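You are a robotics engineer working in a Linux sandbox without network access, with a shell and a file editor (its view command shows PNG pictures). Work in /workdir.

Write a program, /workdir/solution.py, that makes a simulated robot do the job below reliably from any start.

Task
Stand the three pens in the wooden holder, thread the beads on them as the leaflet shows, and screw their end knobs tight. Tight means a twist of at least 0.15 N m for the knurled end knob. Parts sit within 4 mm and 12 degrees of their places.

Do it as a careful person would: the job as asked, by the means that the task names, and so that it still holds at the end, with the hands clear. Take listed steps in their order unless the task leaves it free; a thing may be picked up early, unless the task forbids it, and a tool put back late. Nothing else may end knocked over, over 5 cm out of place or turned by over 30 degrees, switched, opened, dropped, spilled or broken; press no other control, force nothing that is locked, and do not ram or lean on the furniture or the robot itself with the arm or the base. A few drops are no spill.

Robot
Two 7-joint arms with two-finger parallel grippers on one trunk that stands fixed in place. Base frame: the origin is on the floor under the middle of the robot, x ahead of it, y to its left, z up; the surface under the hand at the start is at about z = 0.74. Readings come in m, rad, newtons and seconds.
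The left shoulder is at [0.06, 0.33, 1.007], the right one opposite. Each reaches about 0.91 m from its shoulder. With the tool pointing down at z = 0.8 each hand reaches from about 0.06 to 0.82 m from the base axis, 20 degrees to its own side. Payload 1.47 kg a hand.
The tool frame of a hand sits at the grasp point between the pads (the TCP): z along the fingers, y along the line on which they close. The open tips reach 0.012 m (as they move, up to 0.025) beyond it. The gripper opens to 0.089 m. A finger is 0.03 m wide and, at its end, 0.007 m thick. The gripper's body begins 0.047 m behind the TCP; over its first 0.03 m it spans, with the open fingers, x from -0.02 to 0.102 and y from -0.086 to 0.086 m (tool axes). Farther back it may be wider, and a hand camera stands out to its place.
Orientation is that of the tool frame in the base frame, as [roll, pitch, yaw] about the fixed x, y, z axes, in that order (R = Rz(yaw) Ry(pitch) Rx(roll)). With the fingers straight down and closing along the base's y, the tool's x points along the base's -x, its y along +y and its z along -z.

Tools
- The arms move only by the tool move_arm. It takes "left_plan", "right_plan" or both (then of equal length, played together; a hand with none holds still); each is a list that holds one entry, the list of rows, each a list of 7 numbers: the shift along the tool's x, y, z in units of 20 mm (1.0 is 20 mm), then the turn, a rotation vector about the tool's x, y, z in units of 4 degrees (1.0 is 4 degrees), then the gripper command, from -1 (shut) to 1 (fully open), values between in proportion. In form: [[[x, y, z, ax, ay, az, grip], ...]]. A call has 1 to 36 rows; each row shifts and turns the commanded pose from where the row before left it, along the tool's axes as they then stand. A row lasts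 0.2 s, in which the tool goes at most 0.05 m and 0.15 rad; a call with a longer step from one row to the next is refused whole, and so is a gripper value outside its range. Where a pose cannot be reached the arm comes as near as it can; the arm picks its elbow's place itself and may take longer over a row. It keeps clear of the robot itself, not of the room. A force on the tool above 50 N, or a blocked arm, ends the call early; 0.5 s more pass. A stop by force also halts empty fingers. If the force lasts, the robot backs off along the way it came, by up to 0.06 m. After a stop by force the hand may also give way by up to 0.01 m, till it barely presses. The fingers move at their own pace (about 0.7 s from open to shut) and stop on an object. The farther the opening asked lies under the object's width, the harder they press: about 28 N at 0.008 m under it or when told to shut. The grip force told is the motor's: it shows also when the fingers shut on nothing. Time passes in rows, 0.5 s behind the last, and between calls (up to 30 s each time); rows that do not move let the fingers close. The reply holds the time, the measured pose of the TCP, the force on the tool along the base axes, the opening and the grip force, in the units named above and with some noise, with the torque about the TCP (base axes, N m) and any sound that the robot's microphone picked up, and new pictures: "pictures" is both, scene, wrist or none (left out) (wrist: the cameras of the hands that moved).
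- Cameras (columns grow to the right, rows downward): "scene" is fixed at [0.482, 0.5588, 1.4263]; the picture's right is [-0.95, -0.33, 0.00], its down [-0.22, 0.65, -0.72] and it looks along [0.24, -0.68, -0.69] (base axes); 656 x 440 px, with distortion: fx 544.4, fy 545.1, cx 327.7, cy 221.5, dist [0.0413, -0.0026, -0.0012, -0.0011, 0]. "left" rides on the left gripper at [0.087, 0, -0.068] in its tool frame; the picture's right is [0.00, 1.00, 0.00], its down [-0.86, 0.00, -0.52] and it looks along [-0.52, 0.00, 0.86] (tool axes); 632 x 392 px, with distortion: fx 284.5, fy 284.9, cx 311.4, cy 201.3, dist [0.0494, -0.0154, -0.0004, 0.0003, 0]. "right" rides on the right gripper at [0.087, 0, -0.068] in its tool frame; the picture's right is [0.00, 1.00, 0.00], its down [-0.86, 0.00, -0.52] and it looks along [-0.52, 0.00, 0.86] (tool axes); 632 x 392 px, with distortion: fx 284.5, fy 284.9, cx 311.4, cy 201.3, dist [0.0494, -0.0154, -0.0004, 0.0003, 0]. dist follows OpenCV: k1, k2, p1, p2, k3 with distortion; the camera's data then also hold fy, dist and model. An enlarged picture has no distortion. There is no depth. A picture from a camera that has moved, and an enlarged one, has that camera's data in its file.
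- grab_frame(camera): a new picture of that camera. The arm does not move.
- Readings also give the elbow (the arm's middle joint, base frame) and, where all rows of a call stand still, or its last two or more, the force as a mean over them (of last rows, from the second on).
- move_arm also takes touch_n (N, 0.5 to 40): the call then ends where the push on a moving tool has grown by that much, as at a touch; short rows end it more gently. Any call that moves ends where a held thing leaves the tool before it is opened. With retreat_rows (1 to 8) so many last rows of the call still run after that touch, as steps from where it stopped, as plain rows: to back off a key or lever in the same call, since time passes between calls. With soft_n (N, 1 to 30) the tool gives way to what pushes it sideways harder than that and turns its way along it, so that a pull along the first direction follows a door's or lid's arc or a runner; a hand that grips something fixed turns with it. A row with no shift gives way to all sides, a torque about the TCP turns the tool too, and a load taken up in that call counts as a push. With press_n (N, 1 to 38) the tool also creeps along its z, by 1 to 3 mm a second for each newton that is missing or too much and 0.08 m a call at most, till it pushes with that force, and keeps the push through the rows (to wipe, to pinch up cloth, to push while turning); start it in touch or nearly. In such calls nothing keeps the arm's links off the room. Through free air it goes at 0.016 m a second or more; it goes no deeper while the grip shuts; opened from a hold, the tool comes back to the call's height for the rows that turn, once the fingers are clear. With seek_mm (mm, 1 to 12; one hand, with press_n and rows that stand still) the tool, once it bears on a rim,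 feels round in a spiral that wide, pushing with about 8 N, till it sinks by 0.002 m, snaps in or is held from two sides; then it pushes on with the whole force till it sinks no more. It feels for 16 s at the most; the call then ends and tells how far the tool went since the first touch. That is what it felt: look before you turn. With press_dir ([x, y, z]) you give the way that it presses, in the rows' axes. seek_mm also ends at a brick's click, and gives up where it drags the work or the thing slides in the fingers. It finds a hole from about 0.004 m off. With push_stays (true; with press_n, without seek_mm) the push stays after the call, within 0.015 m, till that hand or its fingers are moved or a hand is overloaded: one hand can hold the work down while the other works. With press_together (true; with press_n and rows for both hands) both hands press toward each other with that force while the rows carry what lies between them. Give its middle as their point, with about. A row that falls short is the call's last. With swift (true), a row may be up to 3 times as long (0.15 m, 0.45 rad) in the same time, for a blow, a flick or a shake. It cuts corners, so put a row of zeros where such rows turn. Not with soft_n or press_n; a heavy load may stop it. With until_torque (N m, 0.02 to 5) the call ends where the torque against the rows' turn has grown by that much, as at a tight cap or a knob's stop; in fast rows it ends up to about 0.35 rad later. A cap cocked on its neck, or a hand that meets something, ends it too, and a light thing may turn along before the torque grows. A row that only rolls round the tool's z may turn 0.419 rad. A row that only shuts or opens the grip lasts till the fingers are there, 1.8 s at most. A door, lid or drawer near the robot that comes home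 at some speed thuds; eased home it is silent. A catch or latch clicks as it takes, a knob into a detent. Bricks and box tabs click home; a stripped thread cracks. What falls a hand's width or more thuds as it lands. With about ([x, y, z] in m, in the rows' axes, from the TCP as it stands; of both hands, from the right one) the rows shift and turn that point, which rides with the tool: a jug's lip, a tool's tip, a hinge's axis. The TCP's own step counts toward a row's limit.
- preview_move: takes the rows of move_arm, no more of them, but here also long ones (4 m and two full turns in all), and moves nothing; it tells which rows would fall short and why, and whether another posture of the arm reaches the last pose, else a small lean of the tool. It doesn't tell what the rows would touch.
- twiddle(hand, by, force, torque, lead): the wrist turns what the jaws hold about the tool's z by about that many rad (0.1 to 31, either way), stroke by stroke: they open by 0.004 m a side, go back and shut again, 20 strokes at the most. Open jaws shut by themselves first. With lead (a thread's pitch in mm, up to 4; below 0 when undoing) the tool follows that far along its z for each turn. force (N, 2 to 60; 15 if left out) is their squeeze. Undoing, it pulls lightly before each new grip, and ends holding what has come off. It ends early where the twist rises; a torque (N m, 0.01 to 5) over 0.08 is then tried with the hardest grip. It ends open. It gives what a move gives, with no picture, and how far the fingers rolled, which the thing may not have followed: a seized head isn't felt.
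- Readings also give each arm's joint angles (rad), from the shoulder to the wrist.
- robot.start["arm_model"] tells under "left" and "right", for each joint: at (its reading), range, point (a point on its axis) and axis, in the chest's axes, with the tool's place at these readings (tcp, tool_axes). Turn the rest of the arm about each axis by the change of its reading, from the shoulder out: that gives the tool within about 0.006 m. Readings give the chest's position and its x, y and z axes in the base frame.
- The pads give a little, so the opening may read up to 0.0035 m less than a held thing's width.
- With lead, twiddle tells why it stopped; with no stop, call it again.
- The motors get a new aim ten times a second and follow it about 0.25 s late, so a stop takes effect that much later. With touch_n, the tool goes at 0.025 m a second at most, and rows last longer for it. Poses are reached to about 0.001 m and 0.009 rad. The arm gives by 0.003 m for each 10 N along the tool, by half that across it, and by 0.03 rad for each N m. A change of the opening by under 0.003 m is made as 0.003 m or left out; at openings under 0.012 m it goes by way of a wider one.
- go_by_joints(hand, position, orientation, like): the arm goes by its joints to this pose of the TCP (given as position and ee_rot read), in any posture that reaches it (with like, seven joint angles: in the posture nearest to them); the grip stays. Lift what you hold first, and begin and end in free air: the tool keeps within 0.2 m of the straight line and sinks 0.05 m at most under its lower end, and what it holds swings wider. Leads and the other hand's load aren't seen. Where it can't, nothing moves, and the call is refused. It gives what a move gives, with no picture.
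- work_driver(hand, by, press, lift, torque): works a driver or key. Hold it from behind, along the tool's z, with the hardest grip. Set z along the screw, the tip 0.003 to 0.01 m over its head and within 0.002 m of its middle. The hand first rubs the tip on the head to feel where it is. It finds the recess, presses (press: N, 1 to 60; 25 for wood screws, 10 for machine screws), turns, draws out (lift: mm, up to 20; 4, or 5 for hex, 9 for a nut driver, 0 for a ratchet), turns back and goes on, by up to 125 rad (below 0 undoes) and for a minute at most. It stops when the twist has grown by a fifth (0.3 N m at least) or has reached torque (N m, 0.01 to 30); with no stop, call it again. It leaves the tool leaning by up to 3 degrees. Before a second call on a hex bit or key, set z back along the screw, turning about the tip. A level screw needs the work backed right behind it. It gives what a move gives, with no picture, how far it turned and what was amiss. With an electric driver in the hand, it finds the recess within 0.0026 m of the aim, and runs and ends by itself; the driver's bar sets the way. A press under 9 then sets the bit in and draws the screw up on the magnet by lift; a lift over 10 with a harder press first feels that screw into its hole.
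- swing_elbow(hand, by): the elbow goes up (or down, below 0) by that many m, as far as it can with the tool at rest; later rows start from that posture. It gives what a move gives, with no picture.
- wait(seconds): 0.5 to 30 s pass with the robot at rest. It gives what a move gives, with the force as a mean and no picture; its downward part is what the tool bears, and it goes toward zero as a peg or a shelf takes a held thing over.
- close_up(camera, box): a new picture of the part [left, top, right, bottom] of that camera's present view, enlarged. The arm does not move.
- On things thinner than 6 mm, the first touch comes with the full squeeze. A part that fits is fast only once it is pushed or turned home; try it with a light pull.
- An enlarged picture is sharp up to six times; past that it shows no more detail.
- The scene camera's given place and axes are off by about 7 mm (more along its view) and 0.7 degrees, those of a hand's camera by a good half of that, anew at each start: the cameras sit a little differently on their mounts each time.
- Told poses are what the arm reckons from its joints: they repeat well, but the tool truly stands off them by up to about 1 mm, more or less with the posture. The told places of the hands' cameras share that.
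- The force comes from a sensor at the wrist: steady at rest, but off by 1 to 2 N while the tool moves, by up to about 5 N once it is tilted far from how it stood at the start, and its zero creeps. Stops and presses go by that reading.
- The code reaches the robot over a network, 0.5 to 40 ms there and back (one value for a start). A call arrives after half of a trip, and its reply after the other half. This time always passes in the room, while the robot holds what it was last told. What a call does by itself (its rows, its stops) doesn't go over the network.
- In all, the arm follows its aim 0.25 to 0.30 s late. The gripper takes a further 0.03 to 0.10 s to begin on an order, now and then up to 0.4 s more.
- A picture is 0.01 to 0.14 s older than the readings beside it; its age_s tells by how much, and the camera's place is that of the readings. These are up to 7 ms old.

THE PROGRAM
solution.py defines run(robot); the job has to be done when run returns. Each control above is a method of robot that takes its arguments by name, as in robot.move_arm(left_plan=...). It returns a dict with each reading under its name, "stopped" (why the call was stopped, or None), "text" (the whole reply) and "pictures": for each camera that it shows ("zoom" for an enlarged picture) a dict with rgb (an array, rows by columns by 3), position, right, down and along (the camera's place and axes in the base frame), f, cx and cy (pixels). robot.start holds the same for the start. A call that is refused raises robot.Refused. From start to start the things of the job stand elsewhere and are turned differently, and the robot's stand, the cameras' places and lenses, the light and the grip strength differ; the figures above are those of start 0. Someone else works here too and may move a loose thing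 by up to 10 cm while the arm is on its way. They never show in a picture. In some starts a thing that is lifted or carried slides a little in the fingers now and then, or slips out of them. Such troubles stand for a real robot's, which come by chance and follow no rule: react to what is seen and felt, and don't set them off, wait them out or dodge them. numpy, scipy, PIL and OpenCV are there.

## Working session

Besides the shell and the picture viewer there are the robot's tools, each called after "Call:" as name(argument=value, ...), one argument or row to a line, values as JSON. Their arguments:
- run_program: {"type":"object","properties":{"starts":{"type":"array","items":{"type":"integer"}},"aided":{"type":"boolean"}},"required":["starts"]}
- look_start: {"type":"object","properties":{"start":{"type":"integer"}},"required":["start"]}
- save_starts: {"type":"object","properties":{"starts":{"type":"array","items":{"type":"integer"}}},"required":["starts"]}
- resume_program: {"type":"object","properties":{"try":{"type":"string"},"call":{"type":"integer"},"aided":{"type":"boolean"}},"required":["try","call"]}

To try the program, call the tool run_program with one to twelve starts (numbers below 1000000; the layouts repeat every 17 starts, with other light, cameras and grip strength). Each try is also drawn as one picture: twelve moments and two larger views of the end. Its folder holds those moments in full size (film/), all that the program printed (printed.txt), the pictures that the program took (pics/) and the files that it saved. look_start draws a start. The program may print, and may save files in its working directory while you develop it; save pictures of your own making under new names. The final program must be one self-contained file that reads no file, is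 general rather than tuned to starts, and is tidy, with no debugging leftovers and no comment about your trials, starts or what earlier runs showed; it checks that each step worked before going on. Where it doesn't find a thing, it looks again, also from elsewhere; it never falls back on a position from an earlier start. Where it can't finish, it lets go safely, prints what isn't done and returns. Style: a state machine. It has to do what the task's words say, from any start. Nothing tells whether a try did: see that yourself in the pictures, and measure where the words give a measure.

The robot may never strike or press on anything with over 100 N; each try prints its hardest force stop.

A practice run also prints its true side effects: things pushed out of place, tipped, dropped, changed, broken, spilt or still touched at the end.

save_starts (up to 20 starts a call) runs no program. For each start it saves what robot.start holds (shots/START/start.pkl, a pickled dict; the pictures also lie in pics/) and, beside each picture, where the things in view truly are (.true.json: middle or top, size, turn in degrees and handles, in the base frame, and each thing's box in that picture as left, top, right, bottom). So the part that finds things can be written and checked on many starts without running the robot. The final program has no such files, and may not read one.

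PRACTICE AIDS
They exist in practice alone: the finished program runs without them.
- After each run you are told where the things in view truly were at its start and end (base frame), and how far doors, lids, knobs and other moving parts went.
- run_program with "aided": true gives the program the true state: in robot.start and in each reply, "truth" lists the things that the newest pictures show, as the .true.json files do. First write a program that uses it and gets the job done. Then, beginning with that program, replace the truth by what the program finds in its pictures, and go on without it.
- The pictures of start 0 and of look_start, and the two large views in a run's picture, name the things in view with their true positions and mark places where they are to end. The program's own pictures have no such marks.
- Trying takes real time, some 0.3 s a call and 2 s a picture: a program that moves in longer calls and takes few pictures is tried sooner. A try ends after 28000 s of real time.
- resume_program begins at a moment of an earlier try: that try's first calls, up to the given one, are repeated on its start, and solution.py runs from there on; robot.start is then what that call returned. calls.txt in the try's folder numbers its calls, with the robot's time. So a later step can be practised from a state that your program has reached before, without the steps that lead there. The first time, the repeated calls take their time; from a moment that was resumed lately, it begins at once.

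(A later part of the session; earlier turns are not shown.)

```bash
cd /workdir && cat dev/p7_job.py
```

```text
# ------------------------------------------------------------------ the job

TOUCH = 4.0                 # N
SNUG = 0.09                 # N m
TIGHT = 0.16                # N m, with a margin over the 0.15 that is asked
KNOB_GRIP = 17.5 * MM       # the TCP's height over the knob's middle, with the fingertips on the knob alone
LOW_KNOB_GRIPS = np.array([14.5, 14.0, 13.5]) * MM      # and with them on the top bead's shoulder too
SWING = 150 * DEG           # how far the wrist turns to each side
BARREL_GRIP = HOLDER_TOP + 0.03
MOST_SLIDE = 14 * MM        # how far a pen may be left to slide home by itself
BY_FLATS = 12.4 * MM        # a grip narrower than this has the barrel by its flats
CLUTTER_TOP = TABLE + 0.068
BARE_STRIP = 0.435          # the table is free of clutter up to this x
NUDGES = np.array([[0, 0, 0], [0, 0, 0], [1, 0, 0], [-1, 0, 0], [0, 1, 0], [0, -1, 0]]) * 1.3 * MM
MOST_TROUBLES = 18          # for one step


class Job(Bench):
    """The state machine. Each state is a method that gives the next state or raises Trouble."""

    def __init__(self, robot):
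        super().__init__(robot)
        self.part = None
        self.ready = False          # the holder is at the work spot and both cameras are calibrated
        self.troubles = 0
        self.doubts = []            # what could not be shown to be done

    def run(self):
        state = self.survey
        while state:
            try:
                state = state()
            except Trouble as trouble:
                print(f'Trouble: {trouble}.')
                self.troubles += 1
                state = self.recover if self.troubles <= MOST_TROUBLES else self.give_up

    # ---- the holder

    def survey(self):
        """Look over the table and learn its colour in each camera."""
        for hand in self.hands:
            hand.opening = 0.02
            self.park(hand)
            hand.go(Pose([0.54, 0.2 * hand.side, 0.99], tool_axes(0, 25 * DEG)))
            view = hand.look()
            patch = np.mgrid[0.36:0.5:0.01, -0.3:0.3:0.01, TABLE:1].reshape(3, -1).T
            hand.table = np.median(view.colours(patch), 0)
        return self.find_holder

    def find_holder(self):
        far, near = (0.58, 31), (0.42, 15)
        for x, pitch in (near, far, (0.5, 20)) if self.ready else (far, near, (0.6, 45)):
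            for hand in (self.right, self.left):
                self.use(hand)
                self.travel(hand, Pose([x, 0.08 * hand.side, 0.99], tool_axes(0, pitch * DEG)), 0.95)
                holder = spot_holder(hand.look())
                if holder:
                    self.accept_holder(holder)
                    self.holder_lost = False
                    return self.next_part if self.ready else self.fetch_holder
        raise Trouble('the holder is not in sight')

    def fetch_holder(self):
        """Set the holder down near the robot, where both hands reach it from above and from the side."""
        if self.holder_is_handy():
            return self.calibrate
        spot = self.clear_spot(self.hand, WORK_SPOT, HOLDER_SIZE,
                               (np.arange(-15, 11, 5) * MM, np.arange(-70, 71, 10) * MM))
        hand, grip, goal = self.plan_carry(spot)
        self.use(hand)
        self.calibrate_on_holder(hand, hand.outward(self.holder.p))
        hand.opening = FULL_OPENING
        self.travel(hand, (self.holder * grip).shifted(UP * 0.055))
        self.track_holder(hand)
        hand.go((self.holder * grip).shifted(UP * 0.035))
        hand.go(self.holder * grip, step=0.005, touch_n=8)
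        hand.grip(0)
        if abs(hand.width - HOLDER_SIZE[1]) > 4 * MM:
            raise Trouble('the holder is not in the fingers')
        lift = UP * 0.03
        between = Pose(0.3 * self.holder.p + 0.7 * goal.p, self.holder.R)
        hand.go(hand.aim.shifted(lift), step=0.006)
        hand.go((between * grip).shifted(lift), (goal * grip).shifted(lift), step=0.02)
        hand.move((goal * grip).shifted(-3 * MM * UP), step=0.004, touch_n=TOUCH + 2)
        hand.grip(FULL_OPENING)
        hand.rise(HOLDER_TOP + 0.06)
        self.holder = goal
        self.track_holder(hand, np.inf)
        if not self.holder_is_handy():
            raise Trouble('the holder has not come to the work spot')
        return self.calibrate

    def calibrate(self):
        """Calibrate both cameras at the work spot and tell the holder's front by its lettering."""
        ink = {1: 0.0, -1: 0.0}
        for hand in (self.hand, self.other(self.hand)):
            self.use(hand)
            for view in self.calibrate_on_holder(hand, self.row):
                aside = self.holder.local(view.eye)[1]
                if abs(aside) > 0.08:
                    side = int(np.sign(aside))
                    ink[side] = max(ink[side], lettering(view, self.holder, side))
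        print('   ink', ink)  #DBG
        if max(ink.values()) < 1.5 * min(ink.values()):
            raise Trouble('the lettering of the holder was not seen')
        if ink[1] > ink[-1]:
            self.holder = self.holder * upright([0, 0, 0], np.pi)
        # The pens go in from the near end on, so that the hand never passes one that stands.
        self.parts[:3] = sorted(self.parts[:3], key=lambda pen: self.on_axis(pen, TABLE)[0])
        self.ready, self.troubles = True, 0
        return self.next_part

    # ---- fetching a part

    def next_part(self):
        part = next((part for part in self.parts if not part.done), None)
        if part is not self.part:
            self.part, self.troubles = part, 0
        if part is None:
            return self.finish
        if not self.parts[0].placed and not self.holder_is_handy():
            self.ready = False
            return self.fetch_holder
        for hand in self.hands:
            if hand.held:
                self.use(hand)
                return self.after_pick()
        return self.check_part if part.placed else self.find_part

    def find_part(self):
        part = self.part
        for hand, point in self.lookouts(part):
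            pitch = np.interp(point[0], (0.5, 0.7), (5, 20)) * DEG
            pose = hand.viewpoint(at_height(point, TABLE), hand.outward(point) / 2, 0.30, down=-0.2, pitch=pitch)
            if pose is None:
                continue
            self.use(hand)
            hand.opening = 0.02
            self.travel(hand, pose)
            hand.unwind()
            sightings = self.see_turned(hand, part, point) if part.shape else self.see_pen(hand, part)
            for part.pose, part.view in sightings:
                for taker in (hand, self.other(hand)) if part.shape else self.hands:
                    if self.grasp_for(taker, part):
                        self.note_place(part)
                        self.use(taker)
                        return self.pick_turned if part.shape else self.pick_pen
        self.troubles += 5
        raise Trouble(f'the {part.name} is nowhere in sight and in reach')

    def pick_pen(self):
        hand, part = self.hand, self.part
        hand.opening = 0.018 if part.tried else 0.026
        self.travel(hand, hand.raised(self.grasp_for(hand, part), part.pose.p[2] + 0.04))
        self.refit_pen(hand, part)
        grasp = self.grasp_for(hand, part)
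        if grasp is None:
            raise Trouble(f'the {part.name} cannot be reached')
        hand.go(grasp.shifted(UP * 0.02))
        if hand.move(grasp, step=0.004, touch_n=TOUCH + 2) and hand.pose.p[2] > grasp.p[2] + 2 * MM:
            part.tried.append(hand.azimuth(grasp))
            raise Trouble(f'the fingers met something beside the {part.name}')
        self.refit_pen(hand, part)
        hand.grip(0)
        if not 10.5 * MM < hand.width < 15 * MM:
            raise Trouble(f'the {part.name} is not in the fingers')
        held = hand.pose.inverse() * part.pose
        hand.held, part.tried = Pose(held.p * [1, 0, 1], frame_along(held.axis * [1, 0, 1], [0, 0, -1])), []
        hand.rise(LOW_TRAVEL + 0.01)
        return self.after_pick()

    def pick_turned(self):
        hand, part = self.hand, self.part
        half = part.shape.half_width(part.pose)
        hand.opening = 2 * (half + PICK_PLAY)
        grasp, obstacles = self.turned_grasp(hand, part), self.obstacles()
        grip = grasp.shifted(-part.pose.p)
        behind = grasp.shifted(-OVERHEAD * heading(hand.azimuth(grasp)))
        overheads = [behind.shifted(-back * grasp.axis) for back in (0.035, 0.09, 0.17)]
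        self.travel(hand, next((pose for pose in overheads
                                if hand.can_reach(pose) and hand.clearance(pose, obstacles) > 0.01), overheads[-1]))
        overhead = self.refit_turned(hand, part)
        if part.pose.axis[2] < 0.9:
            grip = (self.turned_grasp(hand, part) or grasp).shifted(-part.pose.p)
        part.tried.append(hand.azimuth(grip.shifted(part.pose.p)))
        print('   grasp', hand.name, round(part.tried[-1] / DEG), grip.local([0, 0, 0]) / MM, grip.axis)  #DBG
        self.travel(hand, grip.shifted(part.pose.p + UP * 0.024), TABLE + 0.05)
        self.refit_turned(hand, part, overhead)
        grasp = grip.shifted(part.pose.p)
        hand.go(grasp.shifted(UP * 0.017), settle=0)
        stopped = hand.move(grasp, step=0.004, touch_n=TOUCH)
        short = hand.pose.p[2] - grasp.p[2] if stopped else 0.0
        # A part that is hemmed in from all sides is at last taken by the fingertips and set down in the open.
        if short > (1.5 * MM if len(part.tried) < 3 else 9 * MM):
            raise Trouble(f'the fingers met something beside the {part.name}')
        hand.grip(0)
        if not 10 * MM < hand.width < 2 * half + 2.5 * MM:
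            raise Trouble(f'the {part.name} is not in the fingers')
        held = hand.pose.inverse() * part.pose
        if part.shape is not KNOB and held.axis[0] < -0.8:
            held = other_way_up(held)
        hand.held, hand.unsure, part.tried = Pose(held.p * [1, 0, 1], held.R), short > 1.5 * MM, []
        hand.rise(LOW_TRAVEL)
        return self.after_pick()

    def after_pick(self):
        """The state that suits the way in which the hand holds the part."""
        hand, part = self.hand, self.part
        axis = hand.held.axis
        if hand.unsure:
            return self.lay_down
        if part.shape is None:
            return self.stand_pen if hand is self.left and axis[0] > 0.9 and -0.45 < axis[2] < 0.06 else self.lay_down
        if axis[2] > -0.88:
            return self.lay_down
        return self.start_knob if part.shape is KNOB else self.thread_bead

    def turned_rest(self, hand):
        """A bare spot for the held bead or knob, and the tool's axes that leave it as upright as can be."""
        shifts = np.arange(-20, 61, 10) * MM, np.arange(-30, 81, 10) * MM * hand.side
        wanted = upright([0.37, self.holder.p[1] + 0.16 * hand.side, TABLE])
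        spot = self.clear_spot(hand, wanted, [0.05, 0.05], shifts).p
        axis = hand.held.axis
        tilt = np.arctan2(axis[0], -axis[2]) * (abs(axis[1]) < 0.7)
        pitch = np.clip(tilt + 2 * np.pi * (tilt < -2), -12 * DEG, 63 * DEG)
        if pitch > 25 * DEG:
            azimuth = -100 * DEG * hand.side
            self.come_sideways(hand, at_height(spot, 0.88), azimuth)
        else:
            # What tilt is left is turned to the front, from where the next grasp can take it up.
            leaning = tool_axes(0.0, pitch) @ axis
            azimuth = np.clip(-bearing(leaning), -70 * DEG, 70 * DEG) * (leaning[2] < 0.9)
        return spot, tool_axes(azimuth, pitch)

    def pen_rest(self, hand):
        """A bare spot for the held pen, and the tool's axes that leave it level and easy for the left hand."""
        shifts = np.arange(-20, 61, 10) * MM, np.arange(0, 81, 10) * MM
        wanted = upright([0.39, self.holder.p[1] + 0.18, TABLE], 60 * DEG)
        spot = self.clear_spot(hand, wanted, [0.16, 0.05], shifts).p
        way = np.sign(hand.held.axis[0])
        azimuth = 60 * DEG if way > 0 else -120 * DEG if hand is self.left else 180 * DEG
        return spot, tool_axes(azimuth, np.clip(np.arcsin(way * hand.held.axis[2]), -0.25, 0.25))

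    def lay_down(self):
        """Set the held part on the bare table, to take it anew."""
        hand, part = self.hand, self.part
        self.troubles += 1
        spot, axes = self.turned_rest(hand) if part.shape else self.pen_rest(hand)
        body = hand.held(part.shape.surface[::7] if part.shape else PEN_CORNERS)
        lowest = (np.vstack([body, [[x, 0, FINGERTIP + MM] for x in (-0.015, 0.015)]]) @ axes[2]).min()
        down = Pose(spot - at_height(axes @ body.mean(0), lowest), axes)
        self.travel(hand, down.shifted(UP * 0.05))
        hand.move(down.shifted(-MM * UP), step=0.003, touch_n=TOUCH if part.shape else 2 * TOUCH)
        # A part that has slid may be wedged behind the pads, and comes out only if they open wide.
        hand.grip(max(hand.width, 0.028 * hand.unsure) + 2 * PLAY)
        hand.held, hand.unsure, part.near = None, False, spot
        hand.go(hand.aim.shifted(UP * 0.03), step=0.006)
        self.withdraw(hand)
        return self.find_part if self.troubles <= MOST_TROUBLES else self.give_up

    # ---- pens

    def seated_pen_pose(self, hand):
        """The tool pose with the held pen home in its hole, the hand coming from its own side.

        The barrel's corners meet those of the hole, be it held by them or by its flats. Where the wrist
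        would then hang low among the other things on the table, it is brought over the bare strip at the front.
        """
        pen = min((upright(self.on_axis(self.part, PEN_SEATED), self.row + k * 60 * DEG) for k in range(6)),
                  key=lambda pen: abs(wrap(bearing((pen * hand.held.inverse()).axis) + 115 * DEG)))
        for spin in np.arange(30 if hand.width < BY_FLATS else 0, 46, 2) * DEG:
            pose = pen * upright([0, 0, 0], spin) * hand.held.inverse()
            wrist = pose([0, 0, -WRIST_BACK])
            if wrist[2] + MOST_SLIDE > CLUTTER_TOP + WRIST_RADIUS or wrist[0] < BARE_STRIP - WRIST_RADIUS:
                break
        return pose

    def beside_hole(self, part):
        """Where the left hand waits, and from where it looks, when it works on that hole."""
        azimuth = self.row - 120 * DEG
        return self.on_axis(part, 0.87) - 0.115 * heading(azimuth) + [0.05, 0, 0], azimuth

    def stand_pen(self):
        hand, part = self.hand, self.part
        depth = HOLDER_TOP - PEN_SEATED
        waiting, azimuth = self.beside_hole(part)
        self.come_sideways(hand, waiting, azimuth)
        self.track_holder(hand)
        hand.go(Pose(waiting, self.seated_pen_pose(hand).R))
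        hand.lift_elbow(0.42)
        self.measure_pen(hand, part)
        if self.after_pick() != self.stand_pen:
            return self.lay_down
        hand.go(self.seated_pen_pose(hand).shifted(UP * (depth + 0.018)))
        self.measure_pen(hand, part)
        hole = self.holder * Pose(HOLES[part.hole])
        fit = Fit([hand.look(hole.p, 0.06)], hole_outline, hole, spread(2, 2, 0.1, 0.01, 1), behind_fingers)
        print('   hole', (fit.pose.p - hole.p) / MM, round(fit.share, 2), fit.count, hand.read('joint angles'))  #DBG
        if fit.count > 8 and fit.share < 0.3:
            raise Trouble('the hole is not under the pen')
        seated = self.seated_pen_pose(hand)
        # A hand that lies nearly level stays clear of the table and lets the pen slide the last bit.
        short = np.clip(max(TABLE + 0.028 - seated([BODY_BLOCK[0], 0, BODY_BLOCK[5]])[2],
                            CLUTTER_TOP + WRIST_RADIUS - seated([0, 0, -WRIST_BACK])[2]), 0, MOST_SLIDE)
        hand.go(seated.shifted(UP * (depth + 0.003)), step=0.01)
        part.placed = True
        hand.move(seated.shifted(UP * short), step=0.003, touch_n=TOUCH)
        print('   seated', 'stopped' if hand.reading['stopped'] else None, round(short / MM), round(bearing(seated.axis) / DEG), (hand.pose.p - seated.p) / MM, hand.read('contact_force'))  #DBG
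        height = hand.pose.p[2] - seated.p[2]
        if height > ON_RIM + 6 * MM or (height > short + 2 * MM and not self.rock_pen(hand, part)):
            raise Trouble(f'the {part.name} does not go into its hole')
        hand.grip(0.03)
        hand.held = None
        hand.go((hand.aim * Pose([0, 0, -0.035])).shifted(UP * 0.03), step=0.012)
        hand.go(Pose(waiting, seated.R), Pose(waiting, tool_axes(azimuth, 45 * DEG)))
        return self.check_part

    def rock_pen(self, hand, part):
        """With the barrel caught on the hole's rim, hold the pen loosely and circle till it slides home."""
        middle = hand.aim
        hand.grip(0.017)
        for radius in np.array([3, 4, 3, 4, 5]) * MM:
            hand.go(*[middle.shifted(radius * heading(k * np.pi / 4)) for k in range(9)], middle)
            if self.see_standing(hand, part):
                return True
        hand.grip(0)
        hand.unsure = True
        return False

    # ---- beads and knobs

    def over_rod(self, hand, rod, gap):
        """The tool pose that holds the part upright, with its foot that far above the rod's top."""
        axes = tool_axes(self.row)
        axis = axes @ hand.held.axis
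        axes = turn(unit(np.cross(axis, UP)) * angle_between(axis, UP)) @ axes
        return Pose(rod + UP * (gap + PART_HEIGHT / 2) - axes @ hand.held.p, axes)

    def bring_over_rod(self, hand, part):
        """Bring the held part just over its rod; gives the rod's top."""
        aside = 7 * NUDGES[self.troubles % len(NUDGES)] - OVERHEAD * heading(self.row)
        self.travel(hand, self.over_rod(hand, self.on_axis(part, ROD_TOP) + aside, 0.028))
        self.track_holder(hand)
        rod = self.see_rod(hand, part) + NUDGES[part.misses % len(NUDGES)]
        for gaps, step in (((0.02, 0.008), 0.015), ((0.003,), 0.005)):
            self.measure_turned(hand, part)
            if self.after_pick() == self.lay_down:
                raise Trouble(f'the {part.name} has tipped in the fingers')
            hand.go(*[self.over_rod(hand, rod, gap) for gap in gaps], step=step)
        print('   miss', (hand.pose.p - self.over_rod(hand, rod, 0).p) / MM)  #DBG
        part.placed = True
        return rod

    def thread_bead(self):
        hand, part = self.hand, self.part
        rod = self.bring_over_rod(hand, part)
        if hand.move(self.over_rod(hand, rod, -7 * MM), step=0.002, settle=0, touch_n=TOUCH):
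            part.misses += 1
            raise Trouble(f'the {part.name} does not go onto the rod')
        home = self.over_rod(hand, self.on_axis(part, ROD_TOP), part.seat - PART_HEIGHT / 2 - ROD_TOP)
        touched = (hand.move(home.shifted(2 * MM * UP), step=0.005, settle=0, touch_n=TOUCH + 2)
                   or hand.move(home.shifted(-5 * MM * UP), step=0.0015, touch_n=TOUCH))
        print('   home', touched and touched[:20], (hand.pose.p - home.p) / MM, hand.read('contact_force'))  #DBG
        if not touched and hand.holding:
            raise Trouble(f'there is no pen under the {part.name}')
        hand.grip(2 * (part.shape.radius + PLAY))
        hand.held = None
        hand.rise(ROD_TOP + FINGERTIP + 0.025)
        return self.check_part

    def start_knob(self):
        """Put the knob on the rod's end and turn it till its thread has taken."""
        hand, part = self.hand, self.part
        rod = self.bring_over_rod(hand, part)
        hand.move(self.over_rod(hand, rod, -6 * MM), step=0.001, settle=0, touch_n=3)
        depth = self.over_rod(hand, rod, 0).p[2] - hand.pose.p[2]
        print('   depth', round(depth / MM, 2), (hand.pose.p - self.over_rod(hand, rod, 0).p) / MM)  #DBG
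        if not (0.5 * MM < depth < 5 * MM and hand.holding and self.off_the_beads(hand, part) < 3 * MM):
            part.misses += 1
            raise Trouble('the knob does not go onto the rod')
        start = hand.aim.shifted(-0.5 * MM * UP)
        axis = upright(start(hand.held.p))
        part.turned = min(np.pi, hand.twist(start) + 130 * DEG)
        hand.go(*[axis * upright([0, 0, 0], -angle) * axis.inverse() * start
                  for angle in np.linspace(0, part.turned, 8)[1:]])
        hand.grip(2 * (KNOB.radius + PLAY))
        hand.held = None
        hand.rise(ROD_TOP + FINGERTIP + 0.025)
        return self.check_part

    def hold_pen(self):
        """The right hand takes the barrel by its flats, so that the twist does not turn the holder."""
        hand, part = self.right, self.part
        self.use(hand)
        azimuth = self.row + 90 * DEG
        waiting = self.on_axis(part, 0.88) - 0.13 * heading(azimuth)
        hand.opening = 0.028
        self.come_sideways(hand, waiting, azimuth)
        self.track_holder(hand)
        axes = tool_axes(azimuth, 82 * DEG)
        grip = Pose(self.on_axis(part, BARREL_GRIP) - 0.015 * axes[:, 2], axes)
        hand.go(Pose(waiting, axes), grip * Pose([0, 0, -0.04]))
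        hand.go(grip, step=0.005, touch_n=TOUCH + 2)
        hand.grip(0)
        print('   keeper', hand.width, hand.read('contact_force'), hand.read('joint angles'), hand.read('elbow'))  #DBG
        if not 10 * MM < hand.width < 15 * MM:
            raise Trouble('the pen is not between the fingers')
        return self.run_down

    def on_knob(self, hand, height):
        """The tool pose at the start of a stroke, that high over the seated knob's middle."""
        point = self.part.pose.p + UP * height
        return Pose(point, tool_axes(hand.outward(point) + SWING))

    def stroke(self, height, torque):
        """Wind back, take the knob and turn it; tells whether it withstood that torque."""
        hand = self.left
        hand.roll(hand.twist(hand.aim) - SWING)
        hand.go(self.on_knob(hand, height), step=0.004, touch_n=TOUCH + 2)
        hand.grip(0)
        width = hand.width
        if abs(width - 2 * KNOB.radius) > 4 * MM:
            raise Trouble('the knob is not between the fingers')
        turned, stopped = hand.roll(2 * SWING, push=THREAD_PITCH, until_torque=torque)
        print('   stroke', round(height / MM, 1), torque, 'turned', round(turned / DEG), round(self.part.turned + turned, 1), stopped and stopped[28:60], 'w', width, hand.width, 'z', round((hand.pose.p[2] - self.part.seat) / MM, 1), hand.read('ft_torque')[2], hand.read('contact_force'), hand.read('grasp_force'), knob_truth(self))  #DBG
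        hand.grip(2 * (KNOB.radius + PLAY))
        self.part.turned += turned
        return bool(stopped) and 'torque' in stopped and width < 2 * KNOB.radius + MM

    def run_down(self):
        """The left hand turns the knob stroke by stroke till it meets the beads."""
        hand = self.hand = self.left
        part = self.part
        part.pose = upright(self.on_axis(part, part.seat))
        hand.opening = 2 * (KNOB.radius + PLAY)
        self.travel(hand, self.on_knob(hand, 0.045), 0.94)
        knob = self.see_threaded(hand, part)
        if knob is None:
            raise Trouble('the knob is not on its pen')
        ray = knob.p - hand.camera.p
        part.pose = upright(at_height(knob.p + ray * (part.seat + part.proud - knob.p[2]) / ray[2], part.seat))
        last = part.turned + 1.6 * 2 * np.pi * THREAD_TRAVEL / THREAD_PITCH
        while part.turned < last:
            if self.stroke(KNOB_GRIP + part.proud, SNUG):
                return self.tighten_knob
        part.turned = 0.0
        raise Trouble('the knob does not run down')

    def tighten_knob(self):
        """Turn the knob home with the fingertips holding the top bead down, then try its twist."""
        for height in LOW_KNOB_GRIPS:
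            self.stroke(height, TIGHT)
        if not any(self.stroke(KNOB_GRIP, TIGHT) for _ in range(3)):
            if not self.stroke(KNOB_GRIP, SNUG):
                raise Trouble('the knob does not come tight')
            self.doubts.append(f'the full twist of the {self.part.name}, on which the fingers slip')
        self.part.done = True
        self.left.rise(ROD_TOP + FINGERTIP + 0.05)
        self.park(self.left)
        self.withdraw(self.right)
        return self.next_part

    # ---- checks, troubles and the end

    def check_part(self):
        """See whether the part is where the leaflet has it."""
        part = self.part
        if part.shape:
            hand = self.hand
            self.use(hand)
            above = self.on_axis(part, ROD_TOP + FINGERTIP + 0.025)
            if norm(hand.aim.p - above) > 0.012:
                self.travel(hand, Pose(above, tool_axes(self.row)))
            part.placed = self.see_threaded(hand, part) is not None
        else:
            hand = self.left
            self.use(hand)
            waiting, azimuth = self.beside_hole(part)
            if norm(hand.aim.p - waiting) > 0.012:
                self.come_sideways(hand, waiting, azimuth)
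            self.track_holder(hand)
            part.placed = self.see_standing(hand, part)
            self.withdraw(hand)
        if not part.placed:
            part.near, part.turned = self.on_axis(part, TABLE), 0.0
            raise Trouble(f'the {part.name} is not in its place')
        if part.shape is KNOB:
            return self.hold_pen
        part.done = True
        return self.next_part

    def withdraw(self, hand):
        """Bring the hand out of whatever it was doing, into free air with the fingers down."""
        if hand.opening == 0 and not hand.held:
            if hand.width > 0.05:
                hand.move(hand.aim.shifted(-0.04 * UP), step=0.004, touch_n=TOUCH + 2)
            hand.grip(min(max(hand.width + 2.4 * PLAY, 0.028), FULL_OPENING))
        if hand.level:
            if hand.held or hand is self.left:
                hand.go(hand.aim.shifted(UP * max(0.0, (0.865 if hand.held else 0.84) - hand.aim.p[2])), step=0.008)
            if self.holder and norm((hand.aim.p - self.holder.p)[:2]) < 0.11:
                hand.back_off(0.07)
            hand.rise(0.88)
            hand.go(Pose(hand.aim.p, tool_axes(hand.azimuth(hand.aim))))
        elif self.holder and hand.clearance(hand.aim, self.obstacles()) < 0.02:
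            hand.rise(ROD_TOP + FINGERTIP + 0.03)
        else:
            hand.rise(LOW_TRAVEL + 0.01)

    def recover(self):
        """Take stock after a trouble: keep what is still held, get clear, and go on from what is seen."""
        for hand in self.hands:
            if hand.held and hand.holding:
                self.part.placed = False
            elif hand.held:
                self.part.near = hand.pose(hand.held.p if self.part.shape else [0, 0, 0])
                hand.held, hand.unsure = None, False
            self.withdraw(hand)
            if self.troubles > 2 or self.other(hand).level:
                self.park(hand)
        if not self.ready or self.holder_lost:
            return self.find_holder
        return self.next_part

    def give_up(self):
        """Set down what is held and leave the rest as it is."""
        for hand in self.hands:
            try:
                if hand.held and hand.holding:
                    self.withdraw(hand)
                    self.travel(hand, Pose([0.38, 0.2 * hand.side, LOW_TRAVEL], tool_axes(0.0)))
                    hand.move(hand.aim.shifted((TABLE + FINGERTIP - LOW_TRAVEL) * UP), step=0.003, touch_n=TOUCH)
                hand.held = None
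                self.withdraw(hand)
            except Trouble as trouble:
                print(f'Trouble: {trouble}.')
        return self.finish

    def finish(self):
        """Leave the hands clear of the work and the work in plain view, and report."""
        for hand in self.hands:
            try:
                self.park(hand)
                self.park(hand, 0.63, 0.2)
            except Trouble as trouble:
                print(f'Trouble: {trouble}.')
        left_over = [part.name for part in self.parts if not part.done] + self.doubts
        print('Not done: ' + '; '.join(left_over) + '.' if left_over else 'All three pens are done.')
        return None


def run(robot):
    Job(robot).run()
```

```bash
cd /workdir && cat dev/p6_bench.py
```

```text
# ------------------------------------------------------------------ the leaflet

BEAD_LAYERS = ((ROUND, 'round', ('white', 'orange', 'green')),
               (FLOWER, 'flower', ('red', 'white', 'yellow')),
               (ROUND, 'round', ('yellow', 'blue', 'pink')))
ROD_TOP = PEN_SEATED + PEN_LENGTH
STACK_FOOT = PEN_SEATED + COLLAR_TOP
THREAD_PITCH = 0.5 * MM
THREAD_TRAVEL = 3 * MM      # from where a knob's thread takes to where it meets the beads


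class Part:
    """One step of the leaflet: what goes into or onto which hole. A pen has no shape or layer."""

    def __init__(self, name, colour, hole, shape=None, layer=None):
        self.name, self.colour, self.hole, self.shape, self.layer = name, colour, hole, shape, layer
        self.pose = None            # where it was last seen lying
        self.view = None            # and the picture of that
        self.near = None            # where to look for it first
        self.tried = []             # azimuths from which it could not be taken
        self.misses = 0             # how often it has missed its rod
        self.turned = 0.0           # how far a knob has been run down
        self.placed = False
        self.done = False

    @property
    def seat(self):
        """The height of a threaded part's middle."""
        return STACK_FOOT + (self.layer + 0.5) * PART_HEIGHT

    @property
    def proud(self):
        """How far a knob still is above that."""
        return max(0.0, THREAD_TRAVEL - THREAD_PITCH * self.turned / (2 * np.pi)) if self.shape is KNOB else 0.0


def leaflet_steps():
    pens = list(zip(HOLES, PEN_COLOURS))
    parts = [Part(f'{colour} pen', colour, hole) for hole, colour in pens]
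    for layer, (shape, kind, colours) in enumerate(BEAD_LAYERS):
        parts += [Part(f'{colour} {kind} bead', colour, hole, shape, layer) for hole, colour in zip(HOLES, colours)]
    return parts + [Part(f'knob of the {colour} pen', 'grey', hole, KNOB, 3) for hole, colour in pens]


# ------------------------------------------------------------------ the bench

WORK_SPOT = upright([0.415, 0.02, HOLDER_TOP], 16 * DEG)
LOW_TRAVEL = TABLE + 0.065
GRIP_DEPTH = 18 * MM        # how far past the TCP a bead's or knob's middle is held
OVERHEAD = 0.062            # with the hand this far back, its camera looks almost straight down on a thing
PARKED_JOINTS = (0.0, -0.1, 0.0, 2.1, 0.0, 1.0, -0.4)
PLAY = 5 * MM               # between an open finger and the thing
PICK_PLAY = 3 * MM          # and where a neighbour may be near


class Bench:
    """What the robot knows of the table, and how its hands look at it and get about on it."""

    def __init__(self, robot):
        self.left, self.right = self.hands = Hand(robot, 'left'), Hand(robot, 'right')
        self.hand = self.left
        self.parts = leaflet_steps()
        self.holder = None
        self.holder_lost = False

    def other(self, hand):
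        return self.left if hand is self.right else self.right

    @property
    def row(self):
        """The direction of the holder's row of holes, away from the robot."""
        return wrap(bearing(self.holder.R[:, 0]), np.pi)

    def on_axis(self, part, z):
        return at_height(self.holder(HOLES[part.hole]), z)

    # ---- getting about

    def obstacles(self):
        """Points (x, y, z, radius) that cover the holder and what stands in it."""
        grid = np.mgrid[-85:86:10, -37.5:38:12.5, -30:1:15].reshape(3, -1).T * MM
        points = [np.c_[self.holder(grid), np.zeros(len(grid))]]
        for part in self.parts:
            if part.placed and part.shape:
                points.append([[*self.on_axis(part, part.seat), part.shape.radius]])
            elif part.placed:
                points.append([[*self.on_axis(part, z), 8 * MM if z < STACK_FOOT - 5 * MM else 3 * MM]
                               for z in np.arange(HOLDER_TOP, ROD_TOP, 5 * MM)])
        return np.vstack(points)

    def use(self, hand):
        """Let that hand work, with the other one out of its way."""
        self.park(self.other(hand))
        self.hand = hand

    def park(self, hand, ahead=0.55, aside=0.3):
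        """Bring the hand aside by its joints, which keeps the elbow from swinging out."""
        spot = Pose([ahead, aside * hand.side, 0.99], tool_axes(-25 * DEG * hand.side, 10 * DEG))
        if norm(hand.aim.p - spot.p) > 0.02:
            hand.rise(spot.p[2])
            hand.unwind()
            if not hand.swing_to(spot, PARKED_JOINTS):
                hand.roll(hand.side * hand.read('joint angles')[6])
                self.travel(hand, spot)

    def travel(self, hand, target, floor=LOW_TRAVEL):
        """Go to the pose by the lowest way that keeps clear of the holder and the pens."""
        if target is None:
            raise Trouble('the place is out of reach')
        hand.lift_elbow()
        obstacles = self.obstacles() if self.holder else None
        for z in np.arange(floor, 0.98, 0.015):
            stops = hand.raised(hand.aim, z), hand.raised(target, z), target
            if obstacles is None:
                break
            gaps = [hand.clearance(pose, obstacles) for pose in hand.path(stops, 0.012)]
            if min(gaps) >= min(gaps[0], gaps[-1], 0.022) - MM:
                break
        if abs(target.p[1]) > 0.38:
            hand.go(*stops, touch_n=10)     # so far out, a wall or a basket may be in the way
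        else:
            hand.go(*stops)

    def come_sideways(self, hand, point, azimuth):
        """Go to the point with the fingers down, then raise them halfway towards the azimuth.

        Turning first and raising afterwards leaves the wrist above the hand, clear of the table.
        """
        self.travel(hand, Pose(point, tool_axes(azimuth)))
        hand.lift_elbow(0.37)
        hand.go(Pose(point, tool_axes(azimuth, 45 * DEG)))
        hand.lift_elbow(0.41)

    def clear_spot(self, hand, wanted, size, shifts):
        """The pose nearest to the wanted one at which a patch of that size is bare table."""
        aside = 0.5 * hand.side if hand.held else 0.0
        self.travel(hand, hand.viewpoint(at_height(wanted.p, TABLE), 0.0, 0.34, aside, -0.22, 10 * DEG))
        plan = Plan(hand.look(), TABLE, wanted.p - 0.22, wanted.p + 0.22, 2 * MM)
        busy = plan.edges() | ~plan.seen
        holder = plan.covered(np.vstack([holder_corners(self.holder, 0.02, z) for z in (0, -HOLDER_SIZE[2])]))
        busy = busy & ~holder if wanted is WORK_SPOT else busy | holder
        room = cv2.distanceTransform((~busy).astype(np.uint8), cv2.DIST_L2, 3) * plan.step
        patch = np.mgrid[-0.5:0.5:21j, -0.5:0.5:11j, 0:1].reshape(3, -1).T * [*size[:2], 0]

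        def cost(shift):
            return norm(shift) + 20 * max(0.0, 0.014 - plan.at(room, wanted(patch) + shift).min())

        best = min((np.array([x, y, 0.0]) for x, y in itertools.product(*shifts)), key=cost)
        print('   spot', best, round(cost(best), 3), plan.at(room, wanted(patch) + best).min())  #DBG
        if plan.at(room, wanted(patch) + best).min() < 2 * MM:
            raise Trouble('there is no bare place on the table')
        return wanted.shifted(best)

    # ---- the holder

    def calibrate_on_holder(self, hand, azimuth):
        """Look at the holes from several sides to learn how the camera sits; gives the pictures."""
        hand.opening = 0.02
        views = []
        for turned, distance, right in ((0, 0.28, 0), (0, 0.17, 0.6), (0, 0.17, -0.6), (-80, 0.16, 0), (80, 0.16, 0)):
            pose = hand.viewpoint(self.holder.p, azimuth + turned * DEG, distance, right)
            if pose:
                self.travel(hand, pose)
                views.append(hand.look(self.holder.p, 0.14))
        found = calibrate(views, self.holder)
        print('   calibration', hand.name, len(views), found and (found[0].p / MM, rotvec(found[0].R) / DEG, found[1].p, round(found[2] / MM, 2)))  #DBG
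        if found is None or found[2] > 0.5 * MM:
            raise Trouble('the holes of the holder were not seen well')
        hand.fix, holder, _ = found
        self.holder = upright(at_height(holder.p, HOLDER_TOP), bearing(holder.R[:, 0]))
        for view in views:
            view.pose = view.told * hand.fix
        return views

    def accept_holder(self, holder):
        """Take the new pose, keeping which end is which; gives how far the holder has moved."""
        before = self.holder or holder
        if holder.R[:, 0] @ before.R[:, 0] < 0:
            holder = holder * upright([0, 0, 0], np.pi)
        self.holder = holder
        return holder_shift(holder, before)

    def track_holder(self, hand, allowed=8 * MM):
        """Bring the holder's pose up to date from where the hand is."""
        holder = follow_holder(hand.look(), self.holder)
        if holder is None:
            self.holder_lost = True
            raise Trouble('the holder is not where it was')
        moved = self.accept_holder(holder)
        if moved > 1.5 * MM: print('   holder moved', round(moved / MM, 1))  #DBG
        if moved > allowed:
            raise Trouble('the holder was moved')

    def holder_is_handy(self):
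        off = np.abs(self.holder.p - WORK_SPOT.p)
        return off[0] < 0.05 and off[1] < 0.1 and abs(self.row - bearing(WORK_SPOT.R[:, 0])) < 8 * DEG

    def plan_carry(self, spot):
        """The easiest hand, grip (in the holder's axes) and end pose to bring the holder to the spot."""
        plans = []
        for hand, end, pitch, back, flip in itertools.product(
                self.hands, (0, np.pi), np.arange(0, 46, 15) * DEG, (0, 0.02, 0.04), (0, np.pi)):
            grip = Pose(-back * heading(end) - 7 * MM * UP, tool_axes(end, pitch))
            goal = spot * upright([0, 0, 0], flip)
            poses = [self.holder * grip, goal * grip]
            if all(hand.can_reach(pose.shifted(UP * lift)) for pose in poses for lift in (0, 0.06)):
                twists = [abs(hand.twist(pose)) for pose in poses]
                cost = pitch + 25 * back + 5 * hand.stretch(poses[0]) + 0.15 * sum(np.square(twists))
                plans.append((cost, hand, grip, goal))
        if not plans:
            raise Trouble('the holder is out of reach')
        return min(plans, key=lambda plan: plan[0])[1:]

    # ---- finding parts

    def lookouts(self, part):
        """Hands and the points to look at: where the part should be, its tray, then the whole table."""
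        hand = self.right if part.shape in (ROUND, FLOWER) else self.left
        if part.near is not None:
            x, y = np.clip(part.near[:2], (0.38, -0.32), (0.8, 0.32))
            for nearer in (0.0, 0.08):
                yield self.left if y > 0.05 else self.right if y < -0.05 else hand, np.array([x - nearer, y, TABLE])
        tray = 0.62 if part.shape else 0.7, 0.22
        for x, y in (tray, (0.5, 0.28), (0.36, 0.14), (0.68, 0.0), (0.5, 0.0), (0.78, 0.25)):
            for who in (hand, self.other(hand)):
                yield who, np.array([x, y * who.side, TABLE])

    def note_place(self, part):
        """Remember where the part lies, as the place to look first for it and for those of its tray."""
        part.near = part.pose.p if part.shape else part.pose([0, 0, 0.07])
        for other in self.parts:
            if other.near is None and other.shape is KNOB:
                if not part.shape and other.hole == part.hole:
                    other.near = part.pose([0, 0, -0.035])
            elif other.near is None and bool(other.shape) == bool(part.shape):
                other.near = part.near

    def hidden_by_pens(self, eye, point):
        """Whether a standing pen or its beads are in front of that point."""
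        tops = self.obstacles()
        tops = tops[tops[:, 3] > 0]
        aside = np.linalg.norm(np.cross(tops[:, :3] - eye, unit(point - eye)), axis=1)
        return bool(np.any(aside < tops[:, 3] + 2 * MM))

    def on_top_or_table(self, view, spot):
        """Where a part that shows at this spot of the table is: there, or on the holder in front of it."""
        on_top = view.on_level(view.project(spot), HOLDER_TOP + PART_HEIGHT / 2)
        return on_top if np.all(np.abs(self.holder.local(on_top)[:2]) < HOLDER_SIZE[:2] / 2) else spot

    def see_pen(self, hand, part):
        """Each pose at which the pen seems to lie, with the picture of it."""
        for middle, yaw in pen_spots(hand.look(), part.colour):
            if self.hidden_by_pens(hand.camera.p, middle) or not within_reach(middle):
                continue
            view = hand.look(middle, 0.19)
            fit = max((fit_lying_pen(view, lying_pen(view.on_level(view.project(middle), z), yaw + half))
                       for half in (0, np.pi) for z in (PEN_ON_RAILS, TABLE + 7 * MM)), key=lambda fit: fit.share)
            if rod_contrast(view, end_for_end(fit.pose)) > rod_contrast(view, fit.pose):
                fit = fit_lying_pen(view, end_for_end(fit.pose))
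            print('   candidate', middle, fit.pose.p, fit.pose.axis, rounded(fit.support), round(rod_contrast(view, fit.pose), 2))  #DBG
            if (fit.support.get('barrel', 0) > 0.5 and rod_contrast(view, fit.pose) > 0.08
                    and pen_colour(view, fit.pose) == part.colour):
                yield fit.pose, view

    def candidates(self, hand, part, around):
        if part.shape is KNOB:
            yield from filter(within_reach, outline_spots(hand.look(around, 0.15), KNOB))
        yield from likely_spots(hand.look(), part.colour)

    def see_turned(self, hand, part, around):
        """Each pose at which the bead or knob seems to lie, with the picture of it."""
        tried = []
        for spot in self.candidates(hand, part, around):
            if self.hidden_by_pens(hand.camera.p, spot) or any(norm(spot - old) < 8 * MM for old in tried):
                continue
            tried.append(spot)
            view = hand.look(spot, 0.08)
            pose = identify(view, part.shape, self.on_top_or_table(view, spot))
            if pose and (part.shape is KNOB or colour_at(view, pose.p) == part.colour):
                yield part.shape.best_way_up(pose), view

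    # ---- planning grasps

    def pen_grasp(self, hand, part, backwards=False):
        """The tool pose on a lying pen, or None. It leans so that the wrist is high once the pen is upright."""
        pen = part.pose
        on_rails = pen([0, 0, 0.05])[2] > PEN_ON_RAILS - 4 * MM and abs(pen.axis[2]) < 0.08 and len(part.tried) % 2 == 0
        along, depth, most = (55 * MM, 15 * MM, 12) if on_rails else (66 * MM, 20 * MM, 2)
        way = -pen.axis if backwards else pen.axis
        obstacles = self.obstacles()
        for lean in np.arange(most, -2, -1) * DEG:
            axes = tool_axes(bearing(way), np.arcsin(way[2]) - lean)
            grasp = Pose(pen([0, 0, along]) - axes[:, 2] * depth, axes)
            if hand.can_reach(grasp, 3 * MM) and hand.clearance(grasp, obstacles, 0.026) > 2 * MM:
                return grasp
        return None

    def turned_grasp(self, hand, part):
        """The best tool pose on a bead or knob, or None. A toppled one is taken by the fingers' corners.

        Where no grasp suits the way it lies, any that gets it out into the open will do.
        """
        pose = part.pose
        around = hand.outward(pose.p) / 2 + np.arange(24) * 15 * DEG
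        if pose.axis[2] > 0.9:
            azimuths = bearing(pose.R[:, 0]) + (18 + np.arange(10) * 36) * DEG if part.shape.petals else around
            ways = itertools.product(azimuths, (0.0, 9 * MM, -9 * MM), np.array([0, 10, -10, 20]) * DEG)
        elif pose.axis[2] < -0.9:
            ways = itertools.product(around, [-10 * MM], [0.0])
        else:
            ends = (1, -1) if part.shape is not KNOB and pose.axis[2] < 0.35 else (1,)
            ways = [(bearing(end * pose.axis), -10 * MM, 0.0) for end in ends]
        anyhow = itertools.product(around, (0.0, 10 * MM, -10 * MM), np.array([0, 15, -15, 30, -30]) * DEG)
        return self.best_grasp(hand, part, [(0.0, *way) for way in ways] + [(1.8, *way) for way in anyhow])

    def best_grasp(self, hand, part, ways):
        """Of these ways (drawback, azimuth, place across the fingers, pitch), the one with the most room."""
        pose = part.pose
        half = part.shape.half_width(pose) + PICK_PLAY
        plan = Plan(part.view, pose.p[2], pose.p - 0.04, pose.p + 0.04, 0.5 * MM)
        busy = plan.things() & ~plan.covered(pose(1.25 * part.shape.surface[::23]))
        ends = np.array([[x, side * (half + y), FINGERTIP] for x in np.linspace(-17, 17, 19) * MM
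                         for y in np.linspace(-1, 11, 7) * MM for side in (1, -1)])
        floor = pose(part.shape.surface)[:, 2].min() + 2.5 * MM
        obstacles, best = self.obstacles(), (np.inf, None)
        for cost, azimuth, aside, pitch in ways:
            axes = tool_axes(azimuth, pitch)
            grasp = Pose(pose.p - axes @ [aside, 0, GRIP_DEPTH], axes)
            lift = max(0.0, floor - grasp(ends)[:, 2].min())
            grasp = grasp * Pose([0, 0, -lift])
            cost += (0.25 * abs(wrap(azimuth - hand.outward(pose.p) / 2)) + 60 * abs(aside) + 4 * abs(pitch)
                     + 6 * np.sqrt(plan.at(busy, grasp(ends)).mean())
                     + 2 * sum(abs(wrap(azimuth - old, np.pi)) < 25 * DEG for old in part.tried))
            if (cost < best[0] and lift < 4.5 * MM and hand.can_reach(grasp)
                    and min(hand.clearance(grasp.shifted(UP * z), obstacles, 2 * half) for z in (0, 0.025)) > 1.5 * MM):
                best = cost, grasp
        return best[1]

    def grasp_for(self, hand, part):
        if part.shape:
            return self.turned_grasp(hand, part)
        return self.pen_grasp(hand, part) or self.pen_grasp(hand, part, backwards=True)

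    # ---- measuring

    def refit_pen(self, hand, part):
        view = hand.look(part.pose([0, 0, 0.065]), 0.15)
        fit = fit_lying_pen(view, part.pose)
        if fit.share < 0.8:
            fit = max(fit, fit_slanted_pen([part.view, view], part.pose), key=lambda fit: fit.share)
        print('   pen', round(fit.share, 2), fit.pose.axis, (fit.pose.p - part.pose.p) / MM, rounded(fit.support))  #DBG
        other_way = rod_contrast(view, end_for_end(fit.pose)) > rod_contrast(view, fit.pose)
        if fit.support.get('barrel', 0) < 0.5 or other_way:
            raise Trouble(f'the {part.name} is not where it was')
        part.pose = fit.pose

    def refit_turned(self, hand, part, earlier=None):
        """Bring a lying part's pose up to date, with an earlier picture for its height; gives the picture."""
        view = hand.look(part.pose.p, 0.04)
        standing = part.pose.axis[2] > 0.9
        orientations = [part.pose.R] + ([] if standing or earlier else part.shape.toppled())
        fit = fit_resting(view, part.shape, part.pose.p, orientations, 4 * MM if earlier else 8 * MM)
        print('   part', (fit.pose.p - part.pose.p) / MM, fit.pose.p / MM, fit.pose.axis, round(fit.match, 2))  #DBG
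        if fit.match < 0.4:
            raise Trouble(f'the {part.name} is not where it was')
        if earlier:
            unsure = spread(2, 2, 2, 0.2 if standing else 5, 5 if part.shape.petals else 0.01)
            fit = Fit([earlier, view], part.shape, fit.pose, unsure, behind_fingers, reaches=(12, 7, 4, 3, 2))
        part.pose = upright(fit.pose.p, bearing(fit.pose.R[:, 0])) if standing else part.shape.best_way_up(fit.pose)
        return view

    def measure_pen(self, hand, part):
        """Bring up to date how the pen lies in the fingers."""
        view = hand.look()
        was = view.tool * hand.held
        rolled = np.interp(hand.width / MM, (12.0, 12.9, 13.4), (30, 20, 0)) * DEG
        start, _ = search(view, pen_outline, was * upright([0, 0, 0], rolled), spread(3, 0.5, 6, 0.01, 0.01), 12 * MM,
                          behind_fingers)
        unsure = [2 * MM, MM, 5 * MM, 0.5 * DEG, 5 * DEG, 2 * DEG]
        fit = Fit([view], pen_outline, start, unsure, behind_fingers, reaches=(10, 7, 4, 3, 2))
        d = was.inverse() * fit.pose  #DBG
        print('   held pen', d.p / MM, rotvec(d.R) / DEG, rounded(fit.support), hand.width)  #DBG
        if fit.share < 0.55 or not hand.holding:
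            hand.unsure = True
            raise Trouble(f'the {part.name} has slid in the fingers')
        held = view.tool.inverse() * fit.pose
        hand.held = Pose(held.p, frame_along(held.axis, [0, 0, -1]))

    def measure_turned(self, hand, part):
        """Bring up to date how the bead or knob sits in the fingers."""
        view = hand.look(hand.pose(hand.held.p), 0.04)
        fit = fit_held(view, part.shape, view.tool * hand.held)
        held = view.tool.inverse() * fit.pose
        print('   held', held.p / MM, hand.held.p / MM, held.axis, round(fit.match, 2), hand.width)  #DBG
        if fit.match < 0.4 or not hand.holding:
            hand.unsure = True
            raise Trouble(f'the {part.name} has slid in the fingers')
        # One picture tells the direction well and the distance poorly, so the least slide is assumed.
        ray = unit(held.p - view.tool.local(view.eye))
        slid = (held.p - hand.held.p) * [1, 0, 1]
        doubt = 1 / (1 + (0.3 + norm(np.cross(slid, ray)) / MM) ** 2)
        tilted = angle_between(held.axis, hand.held.axis) > 3.5 * DEG
        hand.held = Pose(held.p - doubt * (slid @ ray) * ray, held.R if tilted else hand.held.R)

    def see_rod(self, hand, part):
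        """Where the top of the part's rod is."""
        guess = upright(self.on_axis(part, ROD_TOP))
        view = hand.look(guess.p, 0.03)

        def outline(eye):
            return rod_outline(eye, min(ROD_TOP - part.seat + PART_HEIGHT / 2, 15 * MM))

        pose, _ = search(view, outline, guess, spread(3, 3, 0.01, 0.01, 0.01), 7 * MM)
        fit = Fit([view], outline, pose, spread(1, 1, 0.1, 1, 0.01), reaches=(4, 3, 2))
        print('   rod', (fit.pose.p - guess.p) / MM, rounded(fit.support))  #DBG
        if fit.share < 0.66:
            raise Trouble('the rod is not in sight')
        return fit.pose.p

    def off_the_beads(self, hand, part):
        """How far the held knob is from the axis of the bead beneath it."""
        beneath = at_height(hand.pose(hand.held.p), part.seat - PART_HEIGHT)
        view = hand.look(beneath, 0.045)
        fit = fit_resting(view, ROUND, beneath, ROUND.standing(), 6 * MM)
        print('   beneath', (view.on_level(view.project(fit.pose.p), beneath[2]) - beneath) / MM, rounded(fit.support))  #DBG
        return norm(view.on_level(view.project(fit.pose.p), beneath[2]) - beneath)

    def see_standing(self, hand, part):
        """Whether a pen stands home in the part's hole, and not on its rim."""
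        pen = Pose(self.on_axis(part, PEN_SEATED), self.holder.R)
        view = hand.look(pen([0, 0, 0.085]), 0.13)
        home, caught = (fit_standing_pen(view, pen.shifted(UP * z)) for z in (0.0, ON_RIM))
        print('   standing', (home.pose.p - pen.p) / MM, rounded(home.support), (caught.pose.p - pen.p) / MM, rounded(caught.support))  #DBG
        collar = home.support.get('collar', 0)
        return home.support.get('barrel', 0) > 0.55 and collar > max(0.55, caught.support.get('collar', 0))

    def see_threaded(self, hand, part):
        """The pose of the bead or knob on its rod, or None. In doubt the hand looks from further sides."""
        seat = self.on_axis(part, part.seat + part.proud)
        aside = np.copysign(70 * DEG, hand.twist(hand.aim))
        for angle in (0.0, aside, aside):
            hand.roll(angle)
            fit = fit_resting(hand.look(seat, 0.045), part.shape, seat, part.shape.standing(), 6 * MM)
            print('   threaded', (fit.pose.p - seat) / MM, round(fit.match, 2), rounded(fit.support))  #DBG
            if fit.match > 0.45 and norm(fit.pose.p - seat) < 8 * MM:
                return fit.pose
        return None
```

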